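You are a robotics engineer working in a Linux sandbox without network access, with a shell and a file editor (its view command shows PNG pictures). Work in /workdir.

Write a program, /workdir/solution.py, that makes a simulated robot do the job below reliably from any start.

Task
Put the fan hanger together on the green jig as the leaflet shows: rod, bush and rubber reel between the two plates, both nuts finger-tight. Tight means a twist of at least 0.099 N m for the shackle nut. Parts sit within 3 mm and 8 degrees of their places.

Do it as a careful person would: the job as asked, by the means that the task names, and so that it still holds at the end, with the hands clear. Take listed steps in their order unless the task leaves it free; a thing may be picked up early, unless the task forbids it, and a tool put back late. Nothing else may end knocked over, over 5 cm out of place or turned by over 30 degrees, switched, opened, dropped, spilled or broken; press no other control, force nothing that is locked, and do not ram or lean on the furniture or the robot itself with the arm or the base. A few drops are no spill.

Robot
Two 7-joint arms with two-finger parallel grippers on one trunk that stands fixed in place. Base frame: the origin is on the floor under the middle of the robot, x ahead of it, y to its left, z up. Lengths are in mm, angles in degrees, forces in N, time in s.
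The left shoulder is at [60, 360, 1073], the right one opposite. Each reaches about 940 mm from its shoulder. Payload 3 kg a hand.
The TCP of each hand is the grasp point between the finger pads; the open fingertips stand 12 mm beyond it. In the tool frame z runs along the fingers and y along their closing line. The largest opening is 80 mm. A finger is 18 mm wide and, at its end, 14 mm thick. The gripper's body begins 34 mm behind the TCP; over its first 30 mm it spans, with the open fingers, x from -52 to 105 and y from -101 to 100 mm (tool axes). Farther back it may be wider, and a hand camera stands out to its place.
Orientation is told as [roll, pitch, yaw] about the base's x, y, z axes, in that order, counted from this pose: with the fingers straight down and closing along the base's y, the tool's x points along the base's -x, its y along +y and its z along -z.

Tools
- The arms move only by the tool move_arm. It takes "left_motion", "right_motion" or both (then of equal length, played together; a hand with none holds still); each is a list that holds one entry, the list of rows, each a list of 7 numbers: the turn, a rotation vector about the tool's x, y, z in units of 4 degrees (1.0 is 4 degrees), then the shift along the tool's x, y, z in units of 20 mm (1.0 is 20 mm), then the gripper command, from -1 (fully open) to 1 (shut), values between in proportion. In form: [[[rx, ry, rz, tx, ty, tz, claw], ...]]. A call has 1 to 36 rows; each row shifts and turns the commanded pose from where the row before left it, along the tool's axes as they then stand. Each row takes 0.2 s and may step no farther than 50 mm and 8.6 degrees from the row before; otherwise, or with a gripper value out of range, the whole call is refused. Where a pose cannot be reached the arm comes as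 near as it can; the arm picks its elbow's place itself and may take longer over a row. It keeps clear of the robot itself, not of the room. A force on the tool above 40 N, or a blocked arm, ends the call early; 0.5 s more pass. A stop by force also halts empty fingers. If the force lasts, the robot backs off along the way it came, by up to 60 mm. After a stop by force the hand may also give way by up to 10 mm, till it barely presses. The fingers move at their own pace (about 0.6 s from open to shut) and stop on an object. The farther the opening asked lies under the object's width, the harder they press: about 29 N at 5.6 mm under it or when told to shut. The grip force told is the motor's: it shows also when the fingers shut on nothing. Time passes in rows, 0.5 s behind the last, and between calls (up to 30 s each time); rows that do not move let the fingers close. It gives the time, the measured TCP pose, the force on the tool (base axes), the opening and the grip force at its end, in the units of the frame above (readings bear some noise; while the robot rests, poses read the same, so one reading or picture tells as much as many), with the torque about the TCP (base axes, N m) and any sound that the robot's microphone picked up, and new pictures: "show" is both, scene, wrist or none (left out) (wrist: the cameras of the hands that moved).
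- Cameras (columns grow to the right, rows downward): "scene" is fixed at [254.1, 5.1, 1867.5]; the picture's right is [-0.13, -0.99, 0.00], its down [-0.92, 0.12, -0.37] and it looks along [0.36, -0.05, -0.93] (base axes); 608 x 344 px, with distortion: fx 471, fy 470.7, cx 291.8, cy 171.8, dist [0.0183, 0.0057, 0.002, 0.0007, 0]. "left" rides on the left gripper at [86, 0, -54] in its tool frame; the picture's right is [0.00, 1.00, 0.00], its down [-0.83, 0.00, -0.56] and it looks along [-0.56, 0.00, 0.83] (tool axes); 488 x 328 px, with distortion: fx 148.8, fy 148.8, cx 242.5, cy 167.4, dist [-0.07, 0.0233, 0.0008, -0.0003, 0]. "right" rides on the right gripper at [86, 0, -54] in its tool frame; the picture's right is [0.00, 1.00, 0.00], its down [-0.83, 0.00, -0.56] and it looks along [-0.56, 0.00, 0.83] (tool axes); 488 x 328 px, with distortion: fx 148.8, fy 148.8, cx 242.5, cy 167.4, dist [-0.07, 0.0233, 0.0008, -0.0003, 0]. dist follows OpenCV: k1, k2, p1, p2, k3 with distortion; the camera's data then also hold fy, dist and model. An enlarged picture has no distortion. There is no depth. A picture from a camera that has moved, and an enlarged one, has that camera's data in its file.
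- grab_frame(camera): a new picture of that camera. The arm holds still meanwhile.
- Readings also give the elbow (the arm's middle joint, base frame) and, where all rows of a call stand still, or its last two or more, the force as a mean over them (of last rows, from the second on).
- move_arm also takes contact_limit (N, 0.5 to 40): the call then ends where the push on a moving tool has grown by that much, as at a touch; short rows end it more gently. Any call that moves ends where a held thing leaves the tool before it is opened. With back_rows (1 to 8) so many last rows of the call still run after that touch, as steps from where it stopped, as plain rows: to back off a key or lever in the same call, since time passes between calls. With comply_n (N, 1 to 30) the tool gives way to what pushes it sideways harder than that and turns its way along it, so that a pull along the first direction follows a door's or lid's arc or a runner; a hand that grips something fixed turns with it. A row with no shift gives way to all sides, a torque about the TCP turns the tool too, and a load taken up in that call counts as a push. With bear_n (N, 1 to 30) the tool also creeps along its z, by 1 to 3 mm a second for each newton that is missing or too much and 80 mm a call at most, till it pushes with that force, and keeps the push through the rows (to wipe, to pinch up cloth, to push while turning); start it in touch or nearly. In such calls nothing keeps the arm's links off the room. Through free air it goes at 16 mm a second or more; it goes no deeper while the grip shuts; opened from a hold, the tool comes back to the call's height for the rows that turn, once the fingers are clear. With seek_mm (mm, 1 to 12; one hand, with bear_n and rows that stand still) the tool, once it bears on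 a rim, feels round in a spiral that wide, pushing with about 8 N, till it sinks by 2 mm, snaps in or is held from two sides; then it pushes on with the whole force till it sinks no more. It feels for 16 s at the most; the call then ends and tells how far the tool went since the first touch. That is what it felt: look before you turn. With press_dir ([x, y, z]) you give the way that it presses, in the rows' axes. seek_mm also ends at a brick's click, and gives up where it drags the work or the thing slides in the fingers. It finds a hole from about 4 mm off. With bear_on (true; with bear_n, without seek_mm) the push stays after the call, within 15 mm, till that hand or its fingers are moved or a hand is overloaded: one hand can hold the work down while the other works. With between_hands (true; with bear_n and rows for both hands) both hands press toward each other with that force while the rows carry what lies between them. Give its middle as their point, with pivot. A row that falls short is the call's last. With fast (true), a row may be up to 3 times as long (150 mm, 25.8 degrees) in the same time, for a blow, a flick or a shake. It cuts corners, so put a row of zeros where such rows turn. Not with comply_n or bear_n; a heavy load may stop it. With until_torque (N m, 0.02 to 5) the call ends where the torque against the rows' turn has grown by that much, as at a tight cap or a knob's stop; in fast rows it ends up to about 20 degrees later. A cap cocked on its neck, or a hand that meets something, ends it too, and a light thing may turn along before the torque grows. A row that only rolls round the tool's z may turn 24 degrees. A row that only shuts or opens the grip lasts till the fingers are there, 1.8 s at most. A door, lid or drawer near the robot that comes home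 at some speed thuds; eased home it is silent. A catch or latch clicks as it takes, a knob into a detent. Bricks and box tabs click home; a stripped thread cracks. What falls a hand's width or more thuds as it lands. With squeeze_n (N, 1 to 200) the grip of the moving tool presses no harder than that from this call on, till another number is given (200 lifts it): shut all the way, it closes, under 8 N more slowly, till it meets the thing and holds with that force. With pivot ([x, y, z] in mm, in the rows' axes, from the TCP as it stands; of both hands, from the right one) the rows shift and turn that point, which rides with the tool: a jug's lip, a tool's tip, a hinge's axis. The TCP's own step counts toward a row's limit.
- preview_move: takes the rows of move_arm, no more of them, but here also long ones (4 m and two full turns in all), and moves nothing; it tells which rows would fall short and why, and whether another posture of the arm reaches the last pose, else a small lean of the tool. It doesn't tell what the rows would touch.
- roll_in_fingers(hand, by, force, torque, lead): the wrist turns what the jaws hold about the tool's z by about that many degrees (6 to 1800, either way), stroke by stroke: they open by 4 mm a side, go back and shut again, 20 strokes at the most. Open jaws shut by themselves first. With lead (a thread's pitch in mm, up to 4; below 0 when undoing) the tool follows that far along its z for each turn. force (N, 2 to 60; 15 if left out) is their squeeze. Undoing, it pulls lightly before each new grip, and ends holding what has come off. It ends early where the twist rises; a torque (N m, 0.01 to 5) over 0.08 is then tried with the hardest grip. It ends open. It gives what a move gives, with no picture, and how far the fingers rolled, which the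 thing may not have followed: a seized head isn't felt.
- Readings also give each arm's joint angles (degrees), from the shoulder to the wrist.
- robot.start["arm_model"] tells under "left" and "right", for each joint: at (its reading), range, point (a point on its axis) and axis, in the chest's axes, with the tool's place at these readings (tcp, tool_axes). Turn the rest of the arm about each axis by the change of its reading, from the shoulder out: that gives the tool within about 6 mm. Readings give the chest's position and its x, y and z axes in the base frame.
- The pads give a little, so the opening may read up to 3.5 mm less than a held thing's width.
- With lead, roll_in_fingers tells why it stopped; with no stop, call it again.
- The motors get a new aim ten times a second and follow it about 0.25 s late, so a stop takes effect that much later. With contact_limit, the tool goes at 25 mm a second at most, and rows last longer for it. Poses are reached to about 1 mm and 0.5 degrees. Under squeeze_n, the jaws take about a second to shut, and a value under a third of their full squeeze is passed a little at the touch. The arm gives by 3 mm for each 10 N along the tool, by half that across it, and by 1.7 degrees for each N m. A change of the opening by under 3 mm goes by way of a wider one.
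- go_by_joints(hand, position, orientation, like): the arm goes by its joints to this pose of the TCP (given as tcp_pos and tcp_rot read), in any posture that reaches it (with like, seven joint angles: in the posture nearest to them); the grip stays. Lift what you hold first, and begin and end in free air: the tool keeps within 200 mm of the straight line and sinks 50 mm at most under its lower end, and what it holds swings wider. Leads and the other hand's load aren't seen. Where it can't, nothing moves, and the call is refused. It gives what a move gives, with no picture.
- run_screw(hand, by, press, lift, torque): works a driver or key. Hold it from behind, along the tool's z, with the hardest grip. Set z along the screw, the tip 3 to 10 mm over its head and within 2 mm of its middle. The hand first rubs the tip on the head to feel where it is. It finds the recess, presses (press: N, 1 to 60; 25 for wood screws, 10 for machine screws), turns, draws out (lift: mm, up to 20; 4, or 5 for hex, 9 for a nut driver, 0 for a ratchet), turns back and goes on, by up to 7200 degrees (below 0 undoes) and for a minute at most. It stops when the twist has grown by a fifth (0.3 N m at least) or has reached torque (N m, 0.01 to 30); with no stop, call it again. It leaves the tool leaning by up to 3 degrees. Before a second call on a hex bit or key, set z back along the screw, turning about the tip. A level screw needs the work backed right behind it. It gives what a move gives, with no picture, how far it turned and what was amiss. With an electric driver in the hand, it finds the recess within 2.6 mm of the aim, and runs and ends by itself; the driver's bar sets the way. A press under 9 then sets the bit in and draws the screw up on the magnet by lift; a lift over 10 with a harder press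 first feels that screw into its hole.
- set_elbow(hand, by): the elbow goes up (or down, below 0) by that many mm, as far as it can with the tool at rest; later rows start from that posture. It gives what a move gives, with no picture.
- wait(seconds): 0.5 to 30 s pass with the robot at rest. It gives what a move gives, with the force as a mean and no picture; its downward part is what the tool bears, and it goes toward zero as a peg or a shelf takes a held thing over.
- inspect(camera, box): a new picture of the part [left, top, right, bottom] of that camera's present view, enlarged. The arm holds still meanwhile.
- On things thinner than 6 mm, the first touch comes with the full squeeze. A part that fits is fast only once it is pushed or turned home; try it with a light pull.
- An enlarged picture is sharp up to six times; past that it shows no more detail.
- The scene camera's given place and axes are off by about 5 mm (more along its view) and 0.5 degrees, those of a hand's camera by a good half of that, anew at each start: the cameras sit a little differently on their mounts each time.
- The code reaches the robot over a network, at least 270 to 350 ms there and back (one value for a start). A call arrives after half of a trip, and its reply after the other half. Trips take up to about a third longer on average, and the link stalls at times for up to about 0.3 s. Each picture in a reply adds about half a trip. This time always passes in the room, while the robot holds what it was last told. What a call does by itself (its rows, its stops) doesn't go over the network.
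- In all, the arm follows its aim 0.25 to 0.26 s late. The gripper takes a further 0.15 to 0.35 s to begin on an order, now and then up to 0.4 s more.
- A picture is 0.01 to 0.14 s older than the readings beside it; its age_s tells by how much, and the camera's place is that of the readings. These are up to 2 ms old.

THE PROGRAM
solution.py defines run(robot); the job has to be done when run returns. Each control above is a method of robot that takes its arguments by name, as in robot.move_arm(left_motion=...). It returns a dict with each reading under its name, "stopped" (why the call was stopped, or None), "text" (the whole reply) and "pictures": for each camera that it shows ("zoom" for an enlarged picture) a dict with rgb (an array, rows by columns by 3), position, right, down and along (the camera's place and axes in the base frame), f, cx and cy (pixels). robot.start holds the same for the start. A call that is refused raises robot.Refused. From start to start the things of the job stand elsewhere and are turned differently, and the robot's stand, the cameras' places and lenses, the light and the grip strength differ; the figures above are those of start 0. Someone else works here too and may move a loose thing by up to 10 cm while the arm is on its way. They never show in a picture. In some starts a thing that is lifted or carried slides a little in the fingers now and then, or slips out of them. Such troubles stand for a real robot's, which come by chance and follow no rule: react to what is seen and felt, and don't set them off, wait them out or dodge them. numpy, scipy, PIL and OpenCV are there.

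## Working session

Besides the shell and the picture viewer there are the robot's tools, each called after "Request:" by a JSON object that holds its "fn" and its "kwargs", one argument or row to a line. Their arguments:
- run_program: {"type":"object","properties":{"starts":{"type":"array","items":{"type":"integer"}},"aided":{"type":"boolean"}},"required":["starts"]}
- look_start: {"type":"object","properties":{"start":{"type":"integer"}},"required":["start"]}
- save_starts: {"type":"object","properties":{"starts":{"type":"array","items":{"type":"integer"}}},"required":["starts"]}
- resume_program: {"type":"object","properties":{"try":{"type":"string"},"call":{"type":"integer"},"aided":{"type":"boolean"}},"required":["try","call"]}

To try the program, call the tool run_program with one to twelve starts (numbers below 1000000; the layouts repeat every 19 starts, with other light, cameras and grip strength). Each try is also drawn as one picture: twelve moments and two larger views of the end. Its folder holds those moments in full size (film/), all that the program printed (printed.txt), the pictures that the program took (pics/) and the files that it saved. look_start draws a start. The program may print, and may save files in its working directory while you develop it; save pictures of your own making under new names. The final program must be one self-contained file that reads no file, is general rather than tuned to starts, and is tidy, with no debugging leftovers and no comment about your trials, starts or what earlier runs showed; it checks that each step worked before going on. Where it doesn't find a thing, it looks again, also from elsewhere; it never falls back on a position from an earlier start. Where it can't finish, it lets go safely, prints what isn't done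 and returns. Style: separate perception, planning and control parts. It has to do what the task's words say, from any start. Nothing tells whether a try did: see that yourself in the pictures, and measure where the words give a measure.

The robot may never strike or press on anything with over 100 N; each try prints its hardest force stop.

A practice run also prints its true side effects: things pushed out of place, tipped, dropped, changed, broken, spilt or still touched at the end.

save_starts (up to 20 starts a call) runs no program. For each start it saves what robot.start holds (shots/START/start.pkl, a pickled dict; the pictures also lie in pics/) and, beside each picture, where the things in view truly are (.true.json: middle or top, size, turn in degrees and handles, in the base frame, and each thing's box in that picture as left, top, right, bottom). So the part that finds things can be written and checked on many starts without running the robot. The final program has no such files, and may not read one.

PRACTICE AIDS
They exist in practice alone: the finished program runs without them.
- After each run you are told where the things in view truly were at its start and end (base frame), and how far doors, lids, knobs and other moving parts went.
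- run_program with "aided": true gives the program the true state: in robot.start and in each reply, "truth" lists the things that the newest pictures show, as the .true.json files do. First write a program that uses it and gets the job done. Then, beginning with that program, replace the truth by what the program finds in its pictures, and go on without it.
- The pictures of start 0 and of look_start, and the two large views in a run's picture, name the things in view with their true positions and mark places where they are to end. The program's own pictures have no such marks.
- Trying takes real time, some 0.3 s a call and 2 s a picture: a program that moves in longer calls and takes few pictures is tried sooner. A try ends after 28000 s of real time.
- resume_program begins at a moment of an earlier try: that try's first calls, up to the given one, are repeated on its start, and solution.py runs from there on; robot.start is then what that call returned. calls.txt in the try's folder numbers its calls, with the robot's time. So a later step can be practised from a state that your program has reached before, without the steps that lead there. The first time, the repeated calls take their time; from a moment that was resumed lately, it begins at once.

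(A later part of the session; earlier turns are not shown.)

```bash
cd /workdir && cat src/c_vision.py
```

```text
# ======================================================================================
# Perception: shapes are fitted to the edges in enlarged pictures of the hand cameras
# ======================================================================================

FAINT_EDGE = 0.02        # change of log brightness for each pixel that just counts as an edge
EDGE_ERROR = 0.3         # how far off a millimetre of edge may be seen
SEEN = 0.5               # the share of a part's edges that a close view has to show
CAMERA_MOUNT = Pose([86, 0, -54], turn(Y, -34.2) @ turn(Z, 90))
FINGER = Shape([box(-9, 9, -1.5, 12.5, -5, 12),
                Solid(rectangle(-10.5, 10.5, 6.5, 14, -5), rectangle(-10.5, 10.5, 17, 27, -25))])
PALM = Shape([box(-25, 25, -100, 100, -100, -33)], spacing=50)


def hand_bodies(tool, opening):
    """What the hand puts in the way of its own camera."""
    return [(PALM, tool), *((FINGER, tool.spun(a) @ Pose(opening / 2 * Y)) for a in (0, 180))]


def lens(picture):
    """The camera matrix and the distortion of a picture."""
    matrix = [[picture["f"], 0, picture["cx"]],
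              [0, picture.get("fy", picture["f"]), picture["cy"]], [0, 0, 1]]
    return np.array(matrix, float), np.array(picture.get("dist", np.zeros(5)), float)


def warp(image, to_image, size):
    return cv2.warpPerspective(image, to_image, size, flags=cv2.INTER_LINEAR | cv2.WARP_INVERSE_MAP)


def edge_directions(tone, blur, faint):
    """Edge direction as (cos 2a, sin 2a), near zero where there is no clear edge."""
    gx, gy = (cv2.Sobel(tone, -1, *order, scale=1 / 8) for order in ((1, 0), (0, 1)))
    xx, yy, xy = (cv2.GaussianBlur(cv2.transform(a * b, np.full((1, 3), 1 / 3)), (0, 0), blur)
                  for a, b in ((gx, gx), (gy, gy), (gx, gy)))
    total = xx + yy + faint ** 2 / max(blur, 1.0)
    return np.dstack([(xx - yy) / total, 2 * xy / total])


class View:
    """A picture without distortion, the camera's pose, and the shapes that stand in its way."""

    def __init__(self, picture, correction=Pose(), blockers=()):
        self.rgb = np.asarray(picture["rgb"], np.float32)
        self.size = np.array(self.rgb.shape[1::-1])
        self.f, self.centre = picture["f"], np.array([picture["cx"], picture["cy"]])
        self.matrix = np.c_[np.eye(3, 2) * self.f, [*self.centre, 1]]
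        matrix, distortion = lens(picture)
        if distortion.any():
            self.rgb = cv2.undistort(self.rgb, matrix, distortion, None, self.matrix)
        axes = np.column_stack([picture["right"], picture["down"], picture["along"]])
        self.reported = Pose(picture["position"], Rotation.from_matrix(axes).as_matrix())
        self.camera = self.reported @ correction
        self.blockers = list(blockers)
        self.tone = cv2.GaussianBlur(np.log(self.rgb + 30), (0, 0), 0.7)
        self._fields = {}

    def correct(self, correction):
        self.camera = self.reported @ correction

    def project(self, points):
        q = (np.asarray(points) - self.camera.p) @ self.camera.R
        return q[..., :2] / np.maximum(q[..., 2:], 1.0) * self.f + self.centre

    def rays(self, pixels):
        xy = (np.asarray(pixels, float) - self.centre) / self.f
        return np.concatenate([xy, np.ones_like(xy[..., :1])], -1) @ self.camera.R.T

    def at_height(self, pixels, z):
        rays = self.rays(pixels)
        drop = np.asarray(z - self.camera.p[2])[..., None]
        return self.camera.p + rays * drop / np.minimum(rays[..., 2:], -1e-3)

    def scale(self, point):
        """Pixels for each mm at a point."""
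        return self.f / max((point - self.camera.p) @ self.camera.R[:, 2], 30.0)

    def contains(self, pixels, border=3):
        return ((pixels > border) & (pixels < self.size - 1 - border)).all(-1)

    def from_plane(self, z):
        """The homography from x and y at a height to the picture."""
        return self.matrix @ self.camera.R.T @ np.column_stack([X, Y, z * Z - self.camera.p])

    def edge_field(self, blur):
        blur = round(max(blur, 0.5) * 2) / 2
        if blur not in self._fields:
            self._fields[blur] = cv2.GaussianBlur(edge_directions(self.tone, blur, FAINT_EDGE),
                                                  (0, 0), 0.7 * blur)
        return self._fields[blur]

    def outline(self, shape, pose, blockers=()):
        """The shape's visible edge points: indices, pixels, edge normals and lengths."""
        index = shape.seen_from(pose.inverse()(self.camera.p))
        points = pose(shape.points[index])
        keep = self.contains(self.project(points))
        for other, other_pose in (*self.blockers, *blockers):
            keep[keep] = ~other.hides(other_pose, self.camera.p, points[keep], -0.15)
        index, points = index[keep], points[keep]
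        pixels = self.project(points)
        tangents = shape.tangents[index] @ pose.R.T
        along = unit(self.project(points + 0.05 * tangents) - pixels)
        across = np.linalg.norm(np.cross(tangents, unit(points - self.camera.p)), axis=1)
        return index, pixels, np.c_[-along[:, 1], along[:, 0]], shape.lengths[index] * across

    def nearest_edges(self, pixels, normals, reach):
        """Along each normal, the offset of the best edge within reach, and its clearness."""
        steps = np.arange(-np.ceil(reach) - 1, np.ceil(reach) + 1.1, 0.5)
        line = pixels[:, None] + steps[None, :, None] * normals[:, None]
        sideways = np.c_[-normals[:, 1], normals[:, 0]][:, None]
        profile = np.mean([cv2.remap(self.tone, (line + k * sideways).astype(np.float32), None,
                                     cv2.INTER_LINEAR, borderMode=cv2.BORDER_REPLICATE)
                           for k in (-1.5, 0, 1.5)], axis=0)
        contrast = np.sqrt(((profile[:, 2:] - profile[:, :-2]) ** 2).mean(2))
        slope = np.linalg.norm(np.exp(profile[:, 2:]) - np.exp(profile[:, :-2]), axis=2)
        before, here, after = slope[:, :-2], slope[:, 1:-1], slope[:, 2:]
        steps, contrast = steps[2:-2], contrast[:, 1:-1] * ((here >= before) & (here > after))
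        best = (np.sqrt(contrast) * np.exp(-0.5 * (steps / (0.6 * reach)) ** 2)).argmax(1)
        at = np.arange(len(pixels)), best
        bend = np.minimum(before[at] - 2 * here[at] + after[at], -1e-6)
        offsets = steps[best] + np.clip(0.25 * (before[at] - after[at]) / bend, -0.5, 0.5)
        return offsets, contrast[at] ** 2 / (contrast[at] ** 2 + (2 * FAINT_EDGE) ** 2)


def edge_equations(view, shape, pose, reach, blockers=()):
    """Weighted linear equations that pull the shape's edges onto the picture's.

    Gives the derivatives by a nudge of the shape and of the camera, and the misses.
    """
    index, pixels, normals, lengths = view.outline(shape, pose, blockers)
    if len(index) == 0:
        return np.zeros((0, 6)), np.zeros((0, 6)), np.zeros(0)
    local = shape.points[index]
    q = view.camera.inverse()(pose(local))
    mm = q[:, 2] / view.f
    reach = max(reach / np.median(mm), 2.0)
    offsets, clearness = view.nearest_edges(pixels, normals, reach)
    weights = np.sqrt(lengths * clearness / (1 + (offsets / (0.3 * reach)) ** 2)) / EDGE_ERROR
    in_camera = np.c_[normals, -(normals * q[:, :2]).sum(1) / q[:, 2]] * weights[:, None]
    in_shape = in_camera @ view.camera.R.T @ pose.R
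    return (np.c_[in_shape, np.radians(np.cross(local, in_shape))],
            -np.c_[in_camera, np.radians(np.cross(q, in_camera))], offsets * mm * weights)


def fit(views, shape, guess, freedom, axes=np.eye(3), reaches=(1.5, 1.0, 0.7, 0.5, 0.4, 0.4),
        blockers=(), start=None):
    """The pose at which the shape's edges match the views.

    freedom tells how far it is likely to be from the guess, along and about the given axes.
    """
    pose = start or guess
    stiffness = 1 / np.maximum(freedom, 1e-3)
    for reach in reaches:
        equations = [edge_equations(view, shape, pose, reach, blockers) for view in views]
        to_axes = np.kron(np.eye(2), axes.T @ pose.R)
        away = np.r_[(pose.p - guess.p) @ axes, turn_vector(pose.R @ guess.R.T) @ axes]
        matrix = np.vstack([e[0] for e in equations] + [stiffness[:, None] * to_axes])
        misses = np.concatenate([e[2] for e in equations] + [-stiffness * away])
        pose = pose.nudged(np.linalg.lstsq(matrix, misses, rcond=None)[0])
    return pose


def match(view, shape, pose, shifts=np.zeros((1, 3)), tolerance=0.15, blockers=(), most=600):
    """For each shift of the pose, the share of the shape's edges that the picture shows."""
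    index, _, normals, lengths = view.outline(shape, pose, blockers)
    if lengths.sum() < 15:
        return np.zeros(len(shifts))
    thin = slice(None, None, len(index) // most + 1)
    points, (nx, ny), lengths = pose(shape.points[index[thin]]), normals[thin].T, lengths[thin]
    pixels = view.project(points + shifts[:, None]).astype(np.float32)
    seen = cv2.remap(view.edge_field(tolerance * view.scale(points.mean(0))), pixels, None,
                     cv2.INTER_LINEAR)
    return (seen * np.c_[nx * nx - ny * ny, 2 * nx * ny]).sum(2) @ lengths / lengths.sum()


def evidence(view, shape, pose, blockers=()):
    """The length of the edges that match beyond chance; it compares unlike poses fairly."""
    length = view.outline(shape, pose, blockers)[3].sum()
    return length * (match(view, shape, pose, blockers=blockers)[0] - 0.3)


def grid(first, second, step):
    """Shifts out to plus and minus two vectors, about a step apart."""
    spans = [np.linspace(-1, 1, 2 * int(np.ceil(np.linalg.norm(v) / step)) + 1)[:, None] * v
             for v in (first, second)]
    return (spans[0][:, None] + spans[1][None]).reshape(-1, 3)


def search(view, shape, poses, shifts, tolerance, blockers=()):
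    """Each pose at its best shift, as (match, pose), the best first."""
    found = []
    for pose in poses:
        scores = match(view, shape, pose, shifts, tolerance, blockers, most=200)
        found.append((float(scores.max()), pose.shifted(shifts[scores.argmax()])))
    return sorted(found, key=lambda entry: -entry[0])


def calibrate(views, jig, jig_freedom):
    """From views of the jig at several turns of one hand: its camera's correction and the jig."""
    correction, guess = Pose(), jig
    free = [0, 1, 5]
    for reach in (6, 5, 4, 3, 2, 1.5, 1, 0.7, 0.5, 0.5):
        equations = [edge_equations(view, JIG, jig, reach) for view in views]
        moved = guess.inverse() @ jig
        away = np.r_[moved.p[:2], turn_vector(moved.R)[2], correction.p, turn_vector(correction.R)]
        stiffness = 1 / np.r_[jig_freedom, 2, 2, 3, 0.15, 0.15, 0.15]
        matrix = np.vstack([np.c_[e[0][:, free], e[1]] for e in equations] + [np.diag(stiffness)])
        misses = np.concatenate([e[2] for e in equations] + [-stiffness * away])
        step = np.linalg.lstsq(matrix, misses, rcond=None)[0]
        jig = jig.nudged(np.r_[step[:2], 0, 0, 0, step[2]])
        correction = correction.nudged(step[3:])
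        for view in views:
            view.correct(correction)
    return correction, jig
```

```bash
cd /workdir && cat src/d_finding.py
```

```text
def green_bars(view):
    """Poses, but for a half turn, of the middles of green things as large as the jig."""
    red, green, blue = cv2.split(view.rgb)
    labels, _ = ndimage.label((green > 1.12 * np.maximum(red, blue)) & (green > 40), np.ones((3, 3)))
    for label in np.flatnonzero(np.bincount(labels.ravel())[1:] > 150) + 1:
        points = view.at_height(np.argwhere(labels == label)[:, ::-1], BENCH + 8)
        middle, (length, width), yaw = cv2.minAreaRect(points[:, :2].astype(np.float32))
        if length < width:
            length, width, yaw = width, length, yaw + 90
        if 260 < length < 305 and 35 < width < 100 and np.hypot(*middle) < 1000:
            yield Pose([*middle, BENCH], turn(Z, yaw))


def find_jig(views, bar):
    """The jig's pose from that of a green bar, or None where the edges do not bear it out."""
    view = min(views, key=lambda view: flat_distance(view.camera.p, bar.p))
    origin = Pose(-(JIG.low + JIG.high) / 2 * X)
    poses = [bar.spun(end + yaw) @ origin for end in (0, 180) for yaw in np.arange(-6, 6.1, 0.75)]
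    score, pose = search(view, JIG, poses, grid(27 * X, 27 * Y, 1.5), 1.0)[0]
    return pose if score > 0.5 else None


def stereo_heights(views):
    """For each of some views taken side by side, the height of what its pixels show."""
    def mean(image):
        return cv2.blur(image, (7, 7))

    greys = [view.tone.mean(2) for view in views]
    greys = [grey - cv2.GaussianBlur(grey, (0, 0), 4) for grey in greys]
    eyes = np.array([view.camera.p for view in views])
    top = eyes[:, 2].mean()
    levels = top - 1 / np.linspace(1 / (top - BENCH + 15), 1 / 90, 130)
    for view, grey in zip(views, greys):
        neighbours = np.argsort(np.linalg.norm(eyes - view.camera.p, axis=1))[1:4]
        level = mean(grey)
        spread = mean(grey * grey) - level * level + 1e-4
        best, height = np.full_like(grey, 0.55), np.full_like(grey, np.nan)
        for z in levels:
            to_plane, likeness = np.linalg.inv(view.from_plane(z)), []
            for k in neighbours:
                other = warp(greys[k], views[k].from_plane(z) @ to_plane, grey.shape[::-1])
                other_level = mean(other)
                likeness.append(2 * (mean(grey * other) - level * other_level)
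                                / (spread + mean(other * other) - other_level * other_level))
            best_two = (sum(likeness) - np.min(likeness, axis=0)) / 2
            height[best_two > best] = z
            best = np.maximum(best, best_two)
        yield height


def surface_points(views):
    """Points on the bench and on all that stands there, where the views agree on them."""
    heights, agreed = list(stereo_heights(views)), []
    for view, height in zip(views, heights):
        pixels = np.dstack(np.meshgrid(*map(np.arange, view.size)))
        points = view.at_height(pixels, np.nan_to_num(height))
        gaps = np.array([height - cv2.remap(other_height, other.project(points).astype(np.float32),
                                            None, cv2.INTER_NEAREST, borderValue=np.nan)
                         for other, other_height in zip(views, heights)])
        agreed.append(points[((abs(gaps) < 4).sum(0) >= 3) & ~(gaps > 25).any(0)])
    cube = np.array([6, 6, 4])
    cubes, counts = np.unique(np.vstack(agreed) // cube, axis=0, return_counts=True)
    points = (cubes[counts >= 3] + 0.5) * cube
    return points[KDTree(points).query_ball_point(points, 22, return_length=True) >= 18]


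class Overlay:
    """Several views laid over each other on level planes, where edges at that height add up."""

    CELL = 1.25

    def __init__(self, views, middle, half_size):
        self.views, self.low = views, middle[:2] - half_size
        self.size = [int(2 * half / self.CELL) for half in half_size]
        self._fields = {}

    def edge_field(self, z):
        if z not in self._fields:
            from_cells = np.c_[np.eye(3, 2) * self.CELL, [*self.low, 1]]
            total, count = 0, 0.3
            for view in self.views:
                tone = warp(view.tone, view.from_plane(z) @ from_cells, self.size)
                seen = cv2.erode((tone[..., 0] > 0).astype(np.float32), np.ones((7, 7)))[..., None]
                total, count = total + seen * edge_directions(tone, 0.5, 0.03), count + seen
            self._fields[z] = total / count
        return self._fields[z]

    def suggest(self, kind, rest, count=30):
        """The poses at which the outline of a resting part, seen from above, shows best."""
        shape = kind.shape
        index = shape.seen_from(rest.inverse()(1e4 * Z))
        heights = rest(shape.points[index])[:, 2]
        z = round(np.median(heights))
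        index = index[abs(heights - z) < 3]
        weights = shape.lengths[index, None] / shape.lengths[index].sum()
        radius = np.linalg.norm(rest(shape.points[index])[:, :2], axis=1).max()
        half = int(radius / self.CELL) + 2
        layers = cv2.split(self.edge_field(z))
        best, best_yaw = np.zeros_like(layers[0]), np.zeros_like(layers[0])
        for yaw in np.arange(0, kind.period if rest.R[2, 2] > 0.9 else 360, 170 / radius):
            pose = Pose(R=turn(Z, yaw)) @ rest
            column, row = np.rint(pose(shape.points[index])[:, :2] / self.CELL + half).astype(int).T
            tx, ty, _ = pose.R @ shape.tangents[index].T
            kernel = np.zeros((2 * half + 1, 2 * half + 1, 2), np.float32)
            np.add.at(kernel, (row, column), np.c_[ty * ty - tx * tx, -2 * tx * ty] * weights)
            score = sum(cv2.filter2D(layer, -1, part, borderType=cv2.BORDER_CONSTANT)
                        for layer, part in zip(layers, cv2.split(kernel)))
            best_yaw[score > best] = yaw
            best = np.maximum(best, score)
        peaks = np.argwhere((best == ndimage.maximum_filter(best, 9)) & (best > 0.2))
        return [Pose([*(self.low + self.CELL * peak[::-1]), 0], turn(Z, best_yaw[tuple(peak)])) @ rest
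                for peak in peaks[np.argsort(-best[tuple(peaks.T)])][:count]]

    def rate(self, part):
        """Fits a suggested part to the nearest views and tells how well it matches them."""
        middle, shape = part.middle, part.kind.shape
        views = sorted((view for view in self.views if view.contains(view.project(middle), 15)),
                       key=lambda view: np.linalg.norm(view.camera.p - middle))[:4]
        pose = fit(views, shape, part.pose, [3, 3, 0.3, 0, 0, 10], reaches=(2, 1.5, 1))
        part.pose = pose.shifted((part.pose.p - pose.p) * Z)
        return sum(match(view, shape, pose)[0] for view in views) / max(len(views), 1.5)

    def find(self, kind, count, doubt):
        """Up to count parts of a kind, the likeliest first; doubt(part) lowers a part's rating."""
        rated, found = [], []
        for rest in kind.rests:
            parts = (Part(kind, pose) for pose in self.suggest(kind, rest))
            rated += [(self.rate(part) - doubt(part), part) for part in parts if doubt(part) < 1]
            found = []
            for score, part in sorted(rated, key=lambda entry: -entry[0]):
                least = 0.38 if kind is BOLT and part.upright else 0.57
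                if score > least and not any(other.covers(part.middle, 5) for _, other in found):
                    found.append((score, part))
            if sum(score > 0.68 for score, _ in found) >= count:
                break
        return [part for _, part in found[:count]]


def turns_about_z(pose, span, step):
    return [Pose(pose.p, turn(Z, yaw) @ pose.R) for yaw in np.arange(-span, span + 0.01, step)]


def best_roll(views, pose):
    """The rod, turned about its length till its cross holes are where the views show them."""
    return max((pose @ Pose(R=turn(X, roll)) for roll in range(-90, 90, 5)),
               key=lambda rolled: sum(evidence(view, ROD.shape, rolled) for view in views))


def changed_spots(before, after, known):
    """Where two views from one place differ, but for the known parts; the most striking first."""
    to_before = before.from_plane(BENCH) @ np.linalg.inv(after.from_plane(BENCH))
    then = warp(before.tone, to_before, after.size)
    now = after.tone - np.median(after.tone - then, axis=(0, 1))
    change = np.linalg.norm(now - np.clip(now, cv2.erode(then, None), cv2.dilate(then, None)), axis=2)
    explained = (then[..., 0] < 3).astype(np.uint8)
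    for shape, pose in (part.body for part in known):
        cv2.fillConvexPoly(explained, cv2.convexHull(np.int32(after.project(pose(shape.corners)))), 1)
    explained = cv2.dilate(explained, np.ones((9, 9)), borderValue=1)
    change = np.maximum(change - 0.22, 0) * (explained == 0)
    labels, count = ndimage.label(cv2.dilate(change, np.ones((7, 7))) > 0)
    strengths = ndimage.sum(change, labels, range(count + 1))
    return [after.at_height(ndimage.center_of_mass(labels == label)[::-1], BENCH + 10)
            for label in np.argsort(-strengths)[:3] if strengths[label] > 8]


def recognize(views, kind, spot, others, blockers=()):
    """A part near a spot, however it lies, that two views show and that is none of the others."""
    shape, pace, best = kind.shape, 1.2 + kind.radius / 60, (0, 0, None)
    around = grid(*np.eye(2, 3) * (18 + 0.6 * kind.radius), pace)
    reaches = np.geomspace(max(kind.radius / 12, 2.5), 0.6, 8)
    for tilt in kind.tilts:
        tilted, yaws = turn(Y if kind.long else X, tilt), (360 if tilt else kind.period)
        poses = [Pose(views[0].at_height(views[0].project(spot), BENCH + z), turn(Z, yaw) @ tilted)
                 @ Pose(-kind.middle)
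                 for z in (4, 22, 42) for yaw in np.arange(0, yaws, 150 * pace / kind.radius)]
        for _, pose in search(views[0], shape, poses, around, 0.5 * pace)[:6]:
            sight = unit(views[0].camera.p - pose(kind.middle))
            _, pose = search(views[1], shape, [pose], grid(30 * sight, 0 * X, 1.0), 0.5 * pace)[0]
            pose = fit(views, shape, pose, [9, 9, 9, 9, 9, 9], reaches=reaches)
            part = Part(kind, best_roll(views, pose) if kind is ROD else pose, askew=True)
            if not BENCH - 6 < part.foot < BENCH + 58 or any(
                    other.kind is kind and np.linalg.norm(other.middle - part.middle) < 6 for other in others):
                continue
            best = max(best, (sum(evidence(view, *part.body, blockers) for view in views),
                              np.mean([match(view, *part.body, blockers=blockers) for view in views]), part),
                       key=lambda entry: entry[0])
    return best[2].ends_up()[0] if best[1] > SEEN else None


def locate(views, part):
    """A resting part near where it is expected, or None if the last view does not show it.

    The first view, from above, gives its place; a second one, from aside, its height.
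    """
    kind, view = part.kind, views[-1]
    spin = 0 if kind.period == ROUND and part.upright else 20
    sights = [unit(view.camera.p - part.middle) for view in views]
    parallax = np.linalg.norm(np.cross(sights[0], sights[-1]))
    if len(views) == 1:
        poses = turns_about_z(part.pose, *((30, 6) if kind.period == 60 else (6, 2)))
        shifts = grid(9 * X, 9 * Y, 0.7)
    else:
        poses = [part.pose]
        shifts = grid(12 * parallax * sights[0], 2 * view.camera.R[:, 0], 0.5)
    _, start = search(view, kind.shape, poses, shifts, 0.4)[0]
    tilt = 8 * parallax * part.askew
    freedom = [9, 9, 3 * parallax ** 2, tilt, tilt, spin]
    pose = fit(views, kind.shape, Pose(part.pose.p, start.R), freedom, start=start)
    if kind is ROD and part.askew:
        pose = fit(views, kind.shape, best_roll(views, pose), freedom)
    alone = fit([view], kind.shape, pose, [1, 1, 0, 0, 0, 0], reaches=(1, 0.5))
    return pose if match(view, kind.shape, alone)[0] > SEEN else None


def locate_held(view, kind, tool, gripped, blockers=()):
    """Where a part sits in the tool's frame, given how it was gripped; None if it does not show.

    It may have slid up or down between the pads, and turned about their closing line.
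    """
    shape, before = kind.shape, tool @ gripped
    axes = turn(Z, heading(tool.R[:, 1]) - 90)
    freedom = [0.15, 0.5, 0.5, 1, 2, 0.2 if kind.period == ROUND else 4]
    pad = Pose(tool(PAD * Z), tool.R)
    poses = [pad @ Pose(R=turn(Y, pitch)) @ pad.inverse() @ before for pitch in range(-24, 25, 2)]
    guesses = [(1.0, before)]
    for trust, aside in ((0.92, 0 * X), (0.75, 4 * X), (0.75, 2 * Y)):
        found = search(view, shape, poses, grid(12 * Z, axes @ aside, 0.5), 0.3, blockers)
        guesses += [(trust - 0.006 * angle_between(pose.R[:, 2], before.R[:, 2]), pose)
                    for _, pose in found[:2]]
    fits = [(trust, fit([view], shape, pose, freedom, axes, blockers=blockers))
            for trust, pose in guesses]
    _, pose = max(fits, key=lambda entry: entry[0] * evidence(view, shape, entry[1], blockers))
    return tool.inverse() @ pose if match(view, shape, pose, blockers=blockers)[0] > SEEN else None


class Scene:
    """What is known of the bench. Each arm has its own measure of the jig's pose."""

    def __init__(self):
        self.jig = {}
        self.fitted = {}          # step: the pose of its part in the jig's frame
        self.loose = []
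        self.laid_out = []        # the parts as they were first seen
        self.mistaken = []        # parts that were not there on a close look
        self.surface = np.zeros((0, 3))
        self.clutter = np.zeros((0, 3))

    @property
    def next_step(self):
        return next(step for step in STEPS if step not in self.fitted)

    def assembly(self, side, without=None):
        return [Part(step.kind, self.jig[side] @ pose)
                for step, pose in self.fitted.items() if step is not without]

    def bodies(self, side, without=None):
        """The jig and the parts on it."""
        return [(JIG, self.jig[side]), *(part.body for part in self.assembly(side, without))]

    def missing(self, kind):
        return (sum(step.kind is kind and step not in self.fitted for step in STEPS)
                - sum(part.kind is kind for part in self.loose))

    def add_parts(self, overlay, side):
        """Looks for all parts whose place is not known; what is found is clutter no more."""
        def doubt(part):
            taken = any(other.covers(point, 4) for other in self.loose + self.assembly(side)
                        for point in (part.middle, part.pose.p))
            return taken + 0.12 * sum(other.kind is part.kind and other.upright == part.upright
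                                      and flat_distance(other.middle, part.middle) < 6
                                      for other in self.mistaken)

        for kind in KINDS:
            if self.missing(kind) > 0:
                self.loose = overlay.find(kind, self.missing(kind), doubt) + self.loose
        for shape, pose in self.bodies(side) + [part.body for part in self.loose]:
            local = pose.inverse()(self.clutter)
            gap = np.linalg.norm(local - np.clip(local, shape.low, shape.high), axis=1)
            self.clutter = self.clutter[gap > 22]

    def set_surface(self, points):
        self.surface, self.clutter = points, points[points[:, 2] > BENCH + 9]

    def refit_jig(self, side, view, blockers=()):
        blockers = [*blockers, *(part.body for part in self.assembly(side))]
        self.jig[side] = fit([view], JIG, self.jig[side], [0.7, 0.7, 0, 0, 0, 0.03],
                             reaches=(2.2, 1.5, 1, 0.7, 0.5), blockers=blockers)

    def see_fitted(self, side, view, step, pose, freedom, blockers=()):
        """A step's part near a pose in the jig's frame, or None if the view does not show it."""
        blockers = [*blockers, *self.bodies(side, without=step),
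                    *(part.body for part in self.loose if part.askew)]
        jig, shape = self.jig[side], step.kind.shape
        _, nearby = search(view, shape, [jig @ pose], grid(2 * X, 2 * Y, 0.4), 0.3, blockers)[0]
        fits = [fit([view], shape, jig @ pose, freedom, blockers=blockers, start=start)
                for start in (None, nearby)]
        scores = [match(view, shape, pose, blockers=blockers)[0] for pose in fits]
        best = fits[int(scores[1] > scores[0] + 0.05)]
        return jig.inverse() @ best if max(scores) > SEEN - 0.08 else None
```

```bash
cd /workdir && cat src/e_planning.py
```

```text
# ======================================================================================
# Planning: grasps and routes that the arms can reach and where the hands have room
# ======================================================================================

SIGN = {"left": 1, "right": -1}
DOWN = np.diag([-1.0, 1.0, -1.0])
FINGERTIPS = rectangle(-9, 9, -9, 9, 12)
FLANGE = -207 * Z
WRIST = np.vstack([ring(80, y, 16)[:, [0, 2, 1]] for y in np.linspace(-130, 58, 9)])     # the left one
CLEAR = BENCH + 64       # what is this high passes over every part
LEANS = (0, 10, -10, 20, -20, -23, 30, 38, 45)
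RELAY_COST = 25.0        # of setting a part down on the way and taking it anew


def tool_axes(yaw, lean=0.0, bank=0.0):
    """Fingers down and turned by yaw; a lean lifts the camera, a bank one end of the closing line."""
    return turn(Z, yaw) @ turn(X, bank) @ turn(Y, lean) @ DOWN


def tool_yaw(tool):
    return heading(tool.R[:, 1]) - 90


def shoulder(side):
    return np.array([60.0, 360.0 * SIGN[side], 1073.0])


def wrist(side, tool):
    """The middle of the wrist, which stands off the tool's axis toward the shoulder, along its x."""
    return (tool @ Pose(FLANGE)).spun(heading(tool.inverse()(shoulder(side)))) @ Pose(88 * X)


def spare_reach(side, tool):
    """How much farther the wrist could go from the shoulder."""
    return 715 - np.linalg.norm(wrist(side, tool).p - shoulder(side))


def wrist_roll(side, tool):
    """How far the last joint is from the middle of its range, which ends at 164."""
    bearing = heading(tool(FLANGE) - shoulder(side))
    return wrap(tool_yaw(tool) - bearing + 45 * SIGN[side])


def upright_tool(side, point, roll):
    """The upright tool with a given wrist roll, as near to a point as is easy to reach."""
    out = (point - shoulder(side)) * [1, 1, 0]
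    point = point - unit(out) * max(np.linalg.norm(out) - 775, 0)
    return Pose(point, tool_axes(heading(out) - 45 * SIGN[side] + roll))


def lifted_to(tool, height, points=FINGERTIPS):
    """The tool raised so that none of its points is under a height."""
    return tool.shifted(max(height - tool(points)[:, 2].min(), 0) * Z)


def hand_points(opening):
    """Points that fill the hand, in the tool's frame."""
    finger = np.vstack([lattice(-9, 9, 0, 14, -5, 12, 3.6), lattice(-10, 10, 5, 21, -15, -8, 7),
                        lattice(-10, 10, 10, 30, -34, -18, 7)]) + opening / 2 * Y
    return np.vstack([finger, finger * [1, -1, 1],
                      lattice(-30, 30, -103, 103, -32, -32, 7),
                      lattice(-32, 32, -103, 103, -100, -40, 16),
                      lattice(-52, 45, -25, 25, -100, -36, 8),
                      lattice(62, 107, -20, 20, -75, -34, 7),
                      lattice(-42, 42, -42, 42, -290, -100, 21)])


def arm_points(side, tool, points):
    """Where the hand's points and those of the wrist are."""
    return np.vstack([tool(points), wrist(side, tool)(WRIST * [1, SIGN[side], 1])])


def load_points(kind, held):
    return held(kind.shape.points[::len(kind.shape.points) // 300 + 1])


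def between(side, start, end, step=40.0):
    """Poses from start to end, a row apart; the wrist turns the way that its range allows."""
    swing = wrap(tool_yaw(end) - tool_yaw(start))
    swing += 360 * round((wrist_roll(side, end) - wrist_roll(side, start) - swing) / 360)
    tilt = turn_vector(start.R.T @ turn(Z, -swing) @ end.R)
    count = int(max(np.linalg.norm(end.p - start.p) / step,
                    (abs(swing) + np.linalg.norm(tilt)) / 7.5)) + 1
    return [Pose(start.p + t * (end.p - start.p), turn(Z, t * swing) @ start.R @ turn(tilt, t))
            for t in np.arange(1, count + 1) / count]


class Terrain:
    """The height of what stands on the bench, on a grid of 1 mm."""

    CORNER, SIZE = np.array([150, -800]), np.array([1000, 1600])

    def __init__(self, points, bodies=()):
        self.heights = np.zeros(self.SIZE, np.float32)
        solids = [pose(solid.corners) for shape, pose in bodies for solid in shape.solids]
        for corners in sorted(solids, key=lambda corners: corners[:, 2].max()):
            outline = cv2.convexHull(np.column_stack(self.cells(corners)[::-1]))
            cv2.fillConvexPoly(self.heights, outline, corners[:, 2].max())
        dotted = np.zeros_like(self.heights)
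        np.maximum.at(dotted, self.cells(points), points[:, 2])
        self.heights = np.maximum(self.heights, cv2.dilate(dotted, np.ones((7, 7))))
        self.padded = self.highest_within(12) + 6

    def cells(self, points):
        return tuple(np.clip(np.rint(points[:, :2] - self.CORNER), 0, self.SIZE - 1).astype(np.int32).T)

    def highest_within(self, radius):
        disc = cv2.getStructuringElement(cv2.MORPH_ELLIPSE, (2 * radius + 1,) * 2)
        return cv2.dilate(self.heights, disc)

    def crowding(self, points):
        """A cost that is high where the points run into something, and low where they come near."""
        cells, z = self.cells(points), points[:, 2]
        inside = np.clip(np.maximum(self.heights[cells], BENCH) - z, 0, 3).sum()
        near = np.clip(self.padded[cells] - z, 0, 3).sum()
        return 15 * np.sqrt(inside) + 0.6 * np.sqrt(near)


def strain(side, tool):
    """The cost of a pose to the arm: for its lean and for coming near the arm's limits."""
    spare, roll = spare_reach(side, tool), abs(wrist_roll(side, tool))
    if spare < -5 or roll > 164:
        return np.inf
    return (0.3 * angle_between(tool.R[:, 2], -Z) + 0.1 * max(30 - spare, 0) + 2 * max(8 - spare, 0)
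            + 0.01 * roll + 0.2 * max(roll - 135, 0) + 3 * max(roll - 156, 0))


def grasps(part):
    """All ways to grip a part from above, as (its pose, the tool's pose, cost)."""
    kind = part.kind
    if part.upright or kind.long:
        twins = [end.pose.spun(a) for end in part.ends_up() for a in range(0, 360, kind.period)]
        ways = [(pose, heading(pose.R[:, 0]) + side) for pose in twins for side in kind.sides]
    else:
        ways = [(end.pose, heading(end.pose.R[:, 2]) + side) for end in part.ends_up() for side in (0, 180)]
    banks = range(-24, 25, 6) if part.askew and kind.long else [0]
    floor = max(part.foot - kind.overhang, BENCH + 0.7)
    for (pose, camera), (rank, hold), lean, bank in itertools.product(
            ways, enumerate(kind.holds), LEANS, banks):
        tool = Pose(pose(hold), tool_axes(camera + 180, lean, bank)) @ Pose(-PAD * Z)
        skew = 0 if kind is ROD else abs(angle_between(tool.R[:, 1], pose.R[:, 2]) - 90)
        tips = np.vstack([FINGERTIPS + s * (kind.opening / 2 + 5) * Y for s in (1, -1)])
        lowest = lifted_to(tool, floor, tips)
        for lift in (0, 3, 6) if part.askew else [0]:
            tool = lowest.shifted(lift * Z)
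            shallow = max(tool.inverse()(pose(hold))[2] - 10.3, 0)
            yield pose, tool, 3 * rank + 2 * skew + lift + 20 * shallow


@dataclass
class Transfer:
    """Which hand takes a part and how, and the poses at which it may let go of it."""
    cost: float
    side: str
    part: Part
    tool: Pose
    held: Pose
    targets: list
    direct: bool = True


class Planner:
    def __init__(self, scene):
        self.scene = scene
        self.shunned = []         # (side, tool) of what was tried and went wrong

    def terrain(self, side, without=None):
        scene = self.scene
        bodies = [part.body for part in scene.loose if part is not without]
        return Terrain(scene.clutter, bodies + (scene.bodies(side, without) if side in scene.jig else []))

    def cost(self, side, tool, points, terrain):
        cost = strain(side, tool)
        if cost == np.inf:
            return cost
        return cost + terrain.crowding(arm_points(side, tool, points)) + 40 * sum(
            side == other_side and flat_distance(tool.p, other.p) < 15
            and np.linalg.norm(turn_vector(tool.R.T @ other.R)) < 25
            for other_side, other in self.shunned)

    def seats(self, side, step):
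        """The poses that fulfil a step."""
        return [self.scene.jig[side] @ Pose(step.place).spun(a) for a in range(0, 360, step.period)]

    def seat_of(self, side, part, step):
        """The seat that a part is in already, or None."""
        mouth, slack = part.kind.mouth, min(200 / part.kind.radius, 9)
        for seat, pose in itertools.product(self.seats(side, step), (part.pose, part.pose.spun(180))):
            if (np.linalg.norm(pose(mouth) - seat(mouth)) < 2
                    and np.linalg.norm(turn_vector(pose.R.T @ seat.R)) < slack):
                return seat
        return None

    def best_target(self, side, kind, held, targets, terrain):
        """The target at which the hand has the easiest time, and its cost."""
        points, to_tool = hand_points(kind.opening), held.inverse()
        costs = [self.cost(side, lifted_to(target @ to_tool, target(kind.mouth)[2] + 1), points, terrain)
                 + 0.8 * angle_between(target.R[:, 2], Z) for target in targets]
        return min(costs), targets[np.argmin(costs)]

    def best_transfer(self, part, hands, targets_for):
        """The cheapest way to bring a part to a target. hands maps each side to its tool's pose."""
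        best, points = None, hand_points(part.kind.opening)
        for side, now in hands.items():
            terrain = self.terrain(side, without=part)
            ways = [(cost + self.cost(side, tool, points, terrain) + 0.01 * np.linalg.norm(tool.p - now.p)
                     + 0.01 * np.linalg.norm(turn_vector(tool.R.T @ now.R)), pose, tool)
                    for pose, tool, cost in grasps(part)]
            for cost, pose, tool in sorted(ways, key=lambda way: way[0]):
                if cost >= (best.cost if best else np.inf):
                    break
                held = tool.inverse() @ pose
                targets = targets_for(side, held)
                cost += self.best_target(side, part.kind, held, targets, terrain)[0]
                if cost < (best.cost if best else np.inf):
                    best = Transfer(cost, side, part, tool, held, targets)
        return best

    def free_spot(self, part, goal):
        """A bare place on the bench that both hands reach, not far off the part's way."""
        scene = self.scene
        terrain = Terrain(scene.surface, [other.body for other in scene.loose])
        seen = cv2.morphologyEx((terrain.heights > 0).astype(np.uint8), cv2.MORPH_CLOSE, np.ones((25, 25)))
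        room = cv2.distanceTransform(seen * (terrain.heights < BENCH + 8), cv2.DIST_L2, 5)
        spots = lattice(300, 900, -400, 400, BENCH, BENCH, 8)
        far = np.max([np.linalg.norm((spots - shoulder(side))[:, :2], axis=1) for side in SIGN], axis=0)
        cells = terrain.cells(spots)
        cost = (np.linalg.norm(spots - part.middle, axis=1) + np.linalg.norm(spots - goal, axis=1)
                + 30 * np.maximum(42 - room[cells], 0) + 30 * np.maximum(far - 780, 0)
                + 3 * np.maximum(cv2.dilate(terrain.heights, np.ones((181, 181)))[cells] - BENCH - 45, 0))
        return spots[cost.argmin()]

    def transfer(self, part, step, hands, takers):
        """How one of the takers brings a part to its place, or first to a free spot; or None."""
        def seats(side, _):
            return self.seats(side, step)

        def on_spot(_, held):
            """So near to upright that it settles on its foot; or else lying, to be turned further."""
            if kind is ROD:
                return [spot.spun(a) @ Pose(R=turn(X, roll)) for a in (0, 180) for roll in range(-88, 89, 4)]
            tilts = [0] if part.upright else np.linspace(-1, 1, 7) * kind.settles
            poses = [Pose(R=turn(held.R[1], tilt)) for tilt in tilts]
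            if not part.upright and flat_distance(part.middle, spot.p) > 45:
                poses += [Pose(kind.shape.high[0] * Z, turn(held.R[1], tilt)) for tilt in (90, -90)]
            return [spot.spun(a) @ pose for a in range(0, 360, 20) for pose in poses]

        kind, takers = part.kind, {side: hands[side] for side in takers}
        direct = self.best_transfer(part, takers, seats) if part.upright else None
        if direct and direct.cost < RELAY_COST:
            return direct
        if kind is ROD:
            spot = next(first.pose for first in [*self.scene.laid_out, part] if first.kind is ROD)
        else:
            spot = Pose(self.free_spot(part, self.scene.jig["left"](step.place)))
        relay = self.best_transfer(part, takers, on_spot)
        onward = self.best_transfer(Part(part.kind, spot), hands, seats)
        if relay and onward:
            relay.cost, relay.direct = relay.cost + RELAY_COST + onward.cost, False
            if not direct or relay.cost < direct.cost:
                return relay
        return direct

    def lookout(self, transfer):
        """A pose over a grasp, drawn back till the camera is over the part if there is room."""
        side, part, tool = transfer.side, transfer.part, transfer.tool
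        points, terrain = hand_points(part.kind.opening), self.terrain(side)
        tool = lifted_to(tool.shifted(50 * Z), CLEAR, points)
        back = (part.pose(part.kind.focus) - tool(CAMERA_MOUNT.p)) * [1, 1, 0]
        share = min((0.85, 0.6, 0.3, 0), key=lambda share:
                    self.cost(side, tool.shifted(share * back), points, terrain) - 15 * share)
        return tool.shifted(share * back)

    def route(self, side, start, end, points):
        """Poses that lead up, across and down, with the turn where there is room for it."""
        terrain, routes = self.terrain(side), []
        middle = (start.p + end.p) / 2
        for extra, pivot in itertools.product(
                (0, 50, 120, 200), (None, start.p, end.p, middle, middle - 100 * X, middle - 200 * X)):
            first, last = (lifted_to(pose, CLEAR + extra, points) for pose in (start, end))
            stops = [first, last]
            if pivot is not None:
                point = np.array([*pivot[:2], max(first.p[2], last.p[2])])
                stops[1:1] = [Pose(point, turn(Z, heading(point - shoulder(side))
                                               - heading(pose.p - shoulder(side))) @ pose.R)
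                              for pose in stops]
            across = [lifted_to(pose, CLEAR, points) for a, b in itertools.pairwise(stops)
                      for pose in between(side, a, b, 30)]
            poses = between(side, start, first, 20) + across + between(side, last, end, 20)
            trouble = sum(terrain.crowding(arm_points(side, pose, points))
                          + 50 * max(-2 - spare_reach(side, pose), 0) for pose in across)
            routes.append((trouble + 0.5 * len(poses), poses))
            if trouble == 0:
                break
        return min(routes, key=lambda entry: entry[0])[1]

    def strokes(self, step, active):
        """The side, the lean and the range of the tool's yaw, highest first, for turning a nut."""
        options, points = [], hand_points(NUT.opening)
        for side in SIGN:
            terrain = self.terrain(side, without=step)
            foot = self.scene.jig[side]([*step.place[:2], NUT_SEAT])
            yaws = tool_yaw(upright_tool(side, foot, 0)) + np.arange(150, -151, -5)
            for lean in (0, 5, -5, 10, -10, 15, 20, 30):
                tools = [nut_grip(foot, yaw, lean) for yaw in yaws]
                runs, count = ndimage.label([terrain.crowding(arm_points(side, tool, points)) < 25
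                                             and spare_reach(side, tool) > 3 for tool in tools])
                for run in (yaws[runs == k + 1] for k in range(count)):
                    options.append((np.ptp(run) - 6 * abs(lean) + 30 * (side == active),
                                    side, lean, run[0], run[-1]))
        return max((option for option in options if option[3] - option[4] >= 90), default=[0])[1:]


def nut_grip(foot, yaw, lean):
    """The tool on a nut that sits on its bolt, with the fingertips a little over the nut's foot."""
    tool = Pose(foot + NUT.holds[0], tool_axes(yaw, lean)) @ Pose(-2 * PAD * Z)
    return lifted_to(tool, foot[2] + 2.5)
```

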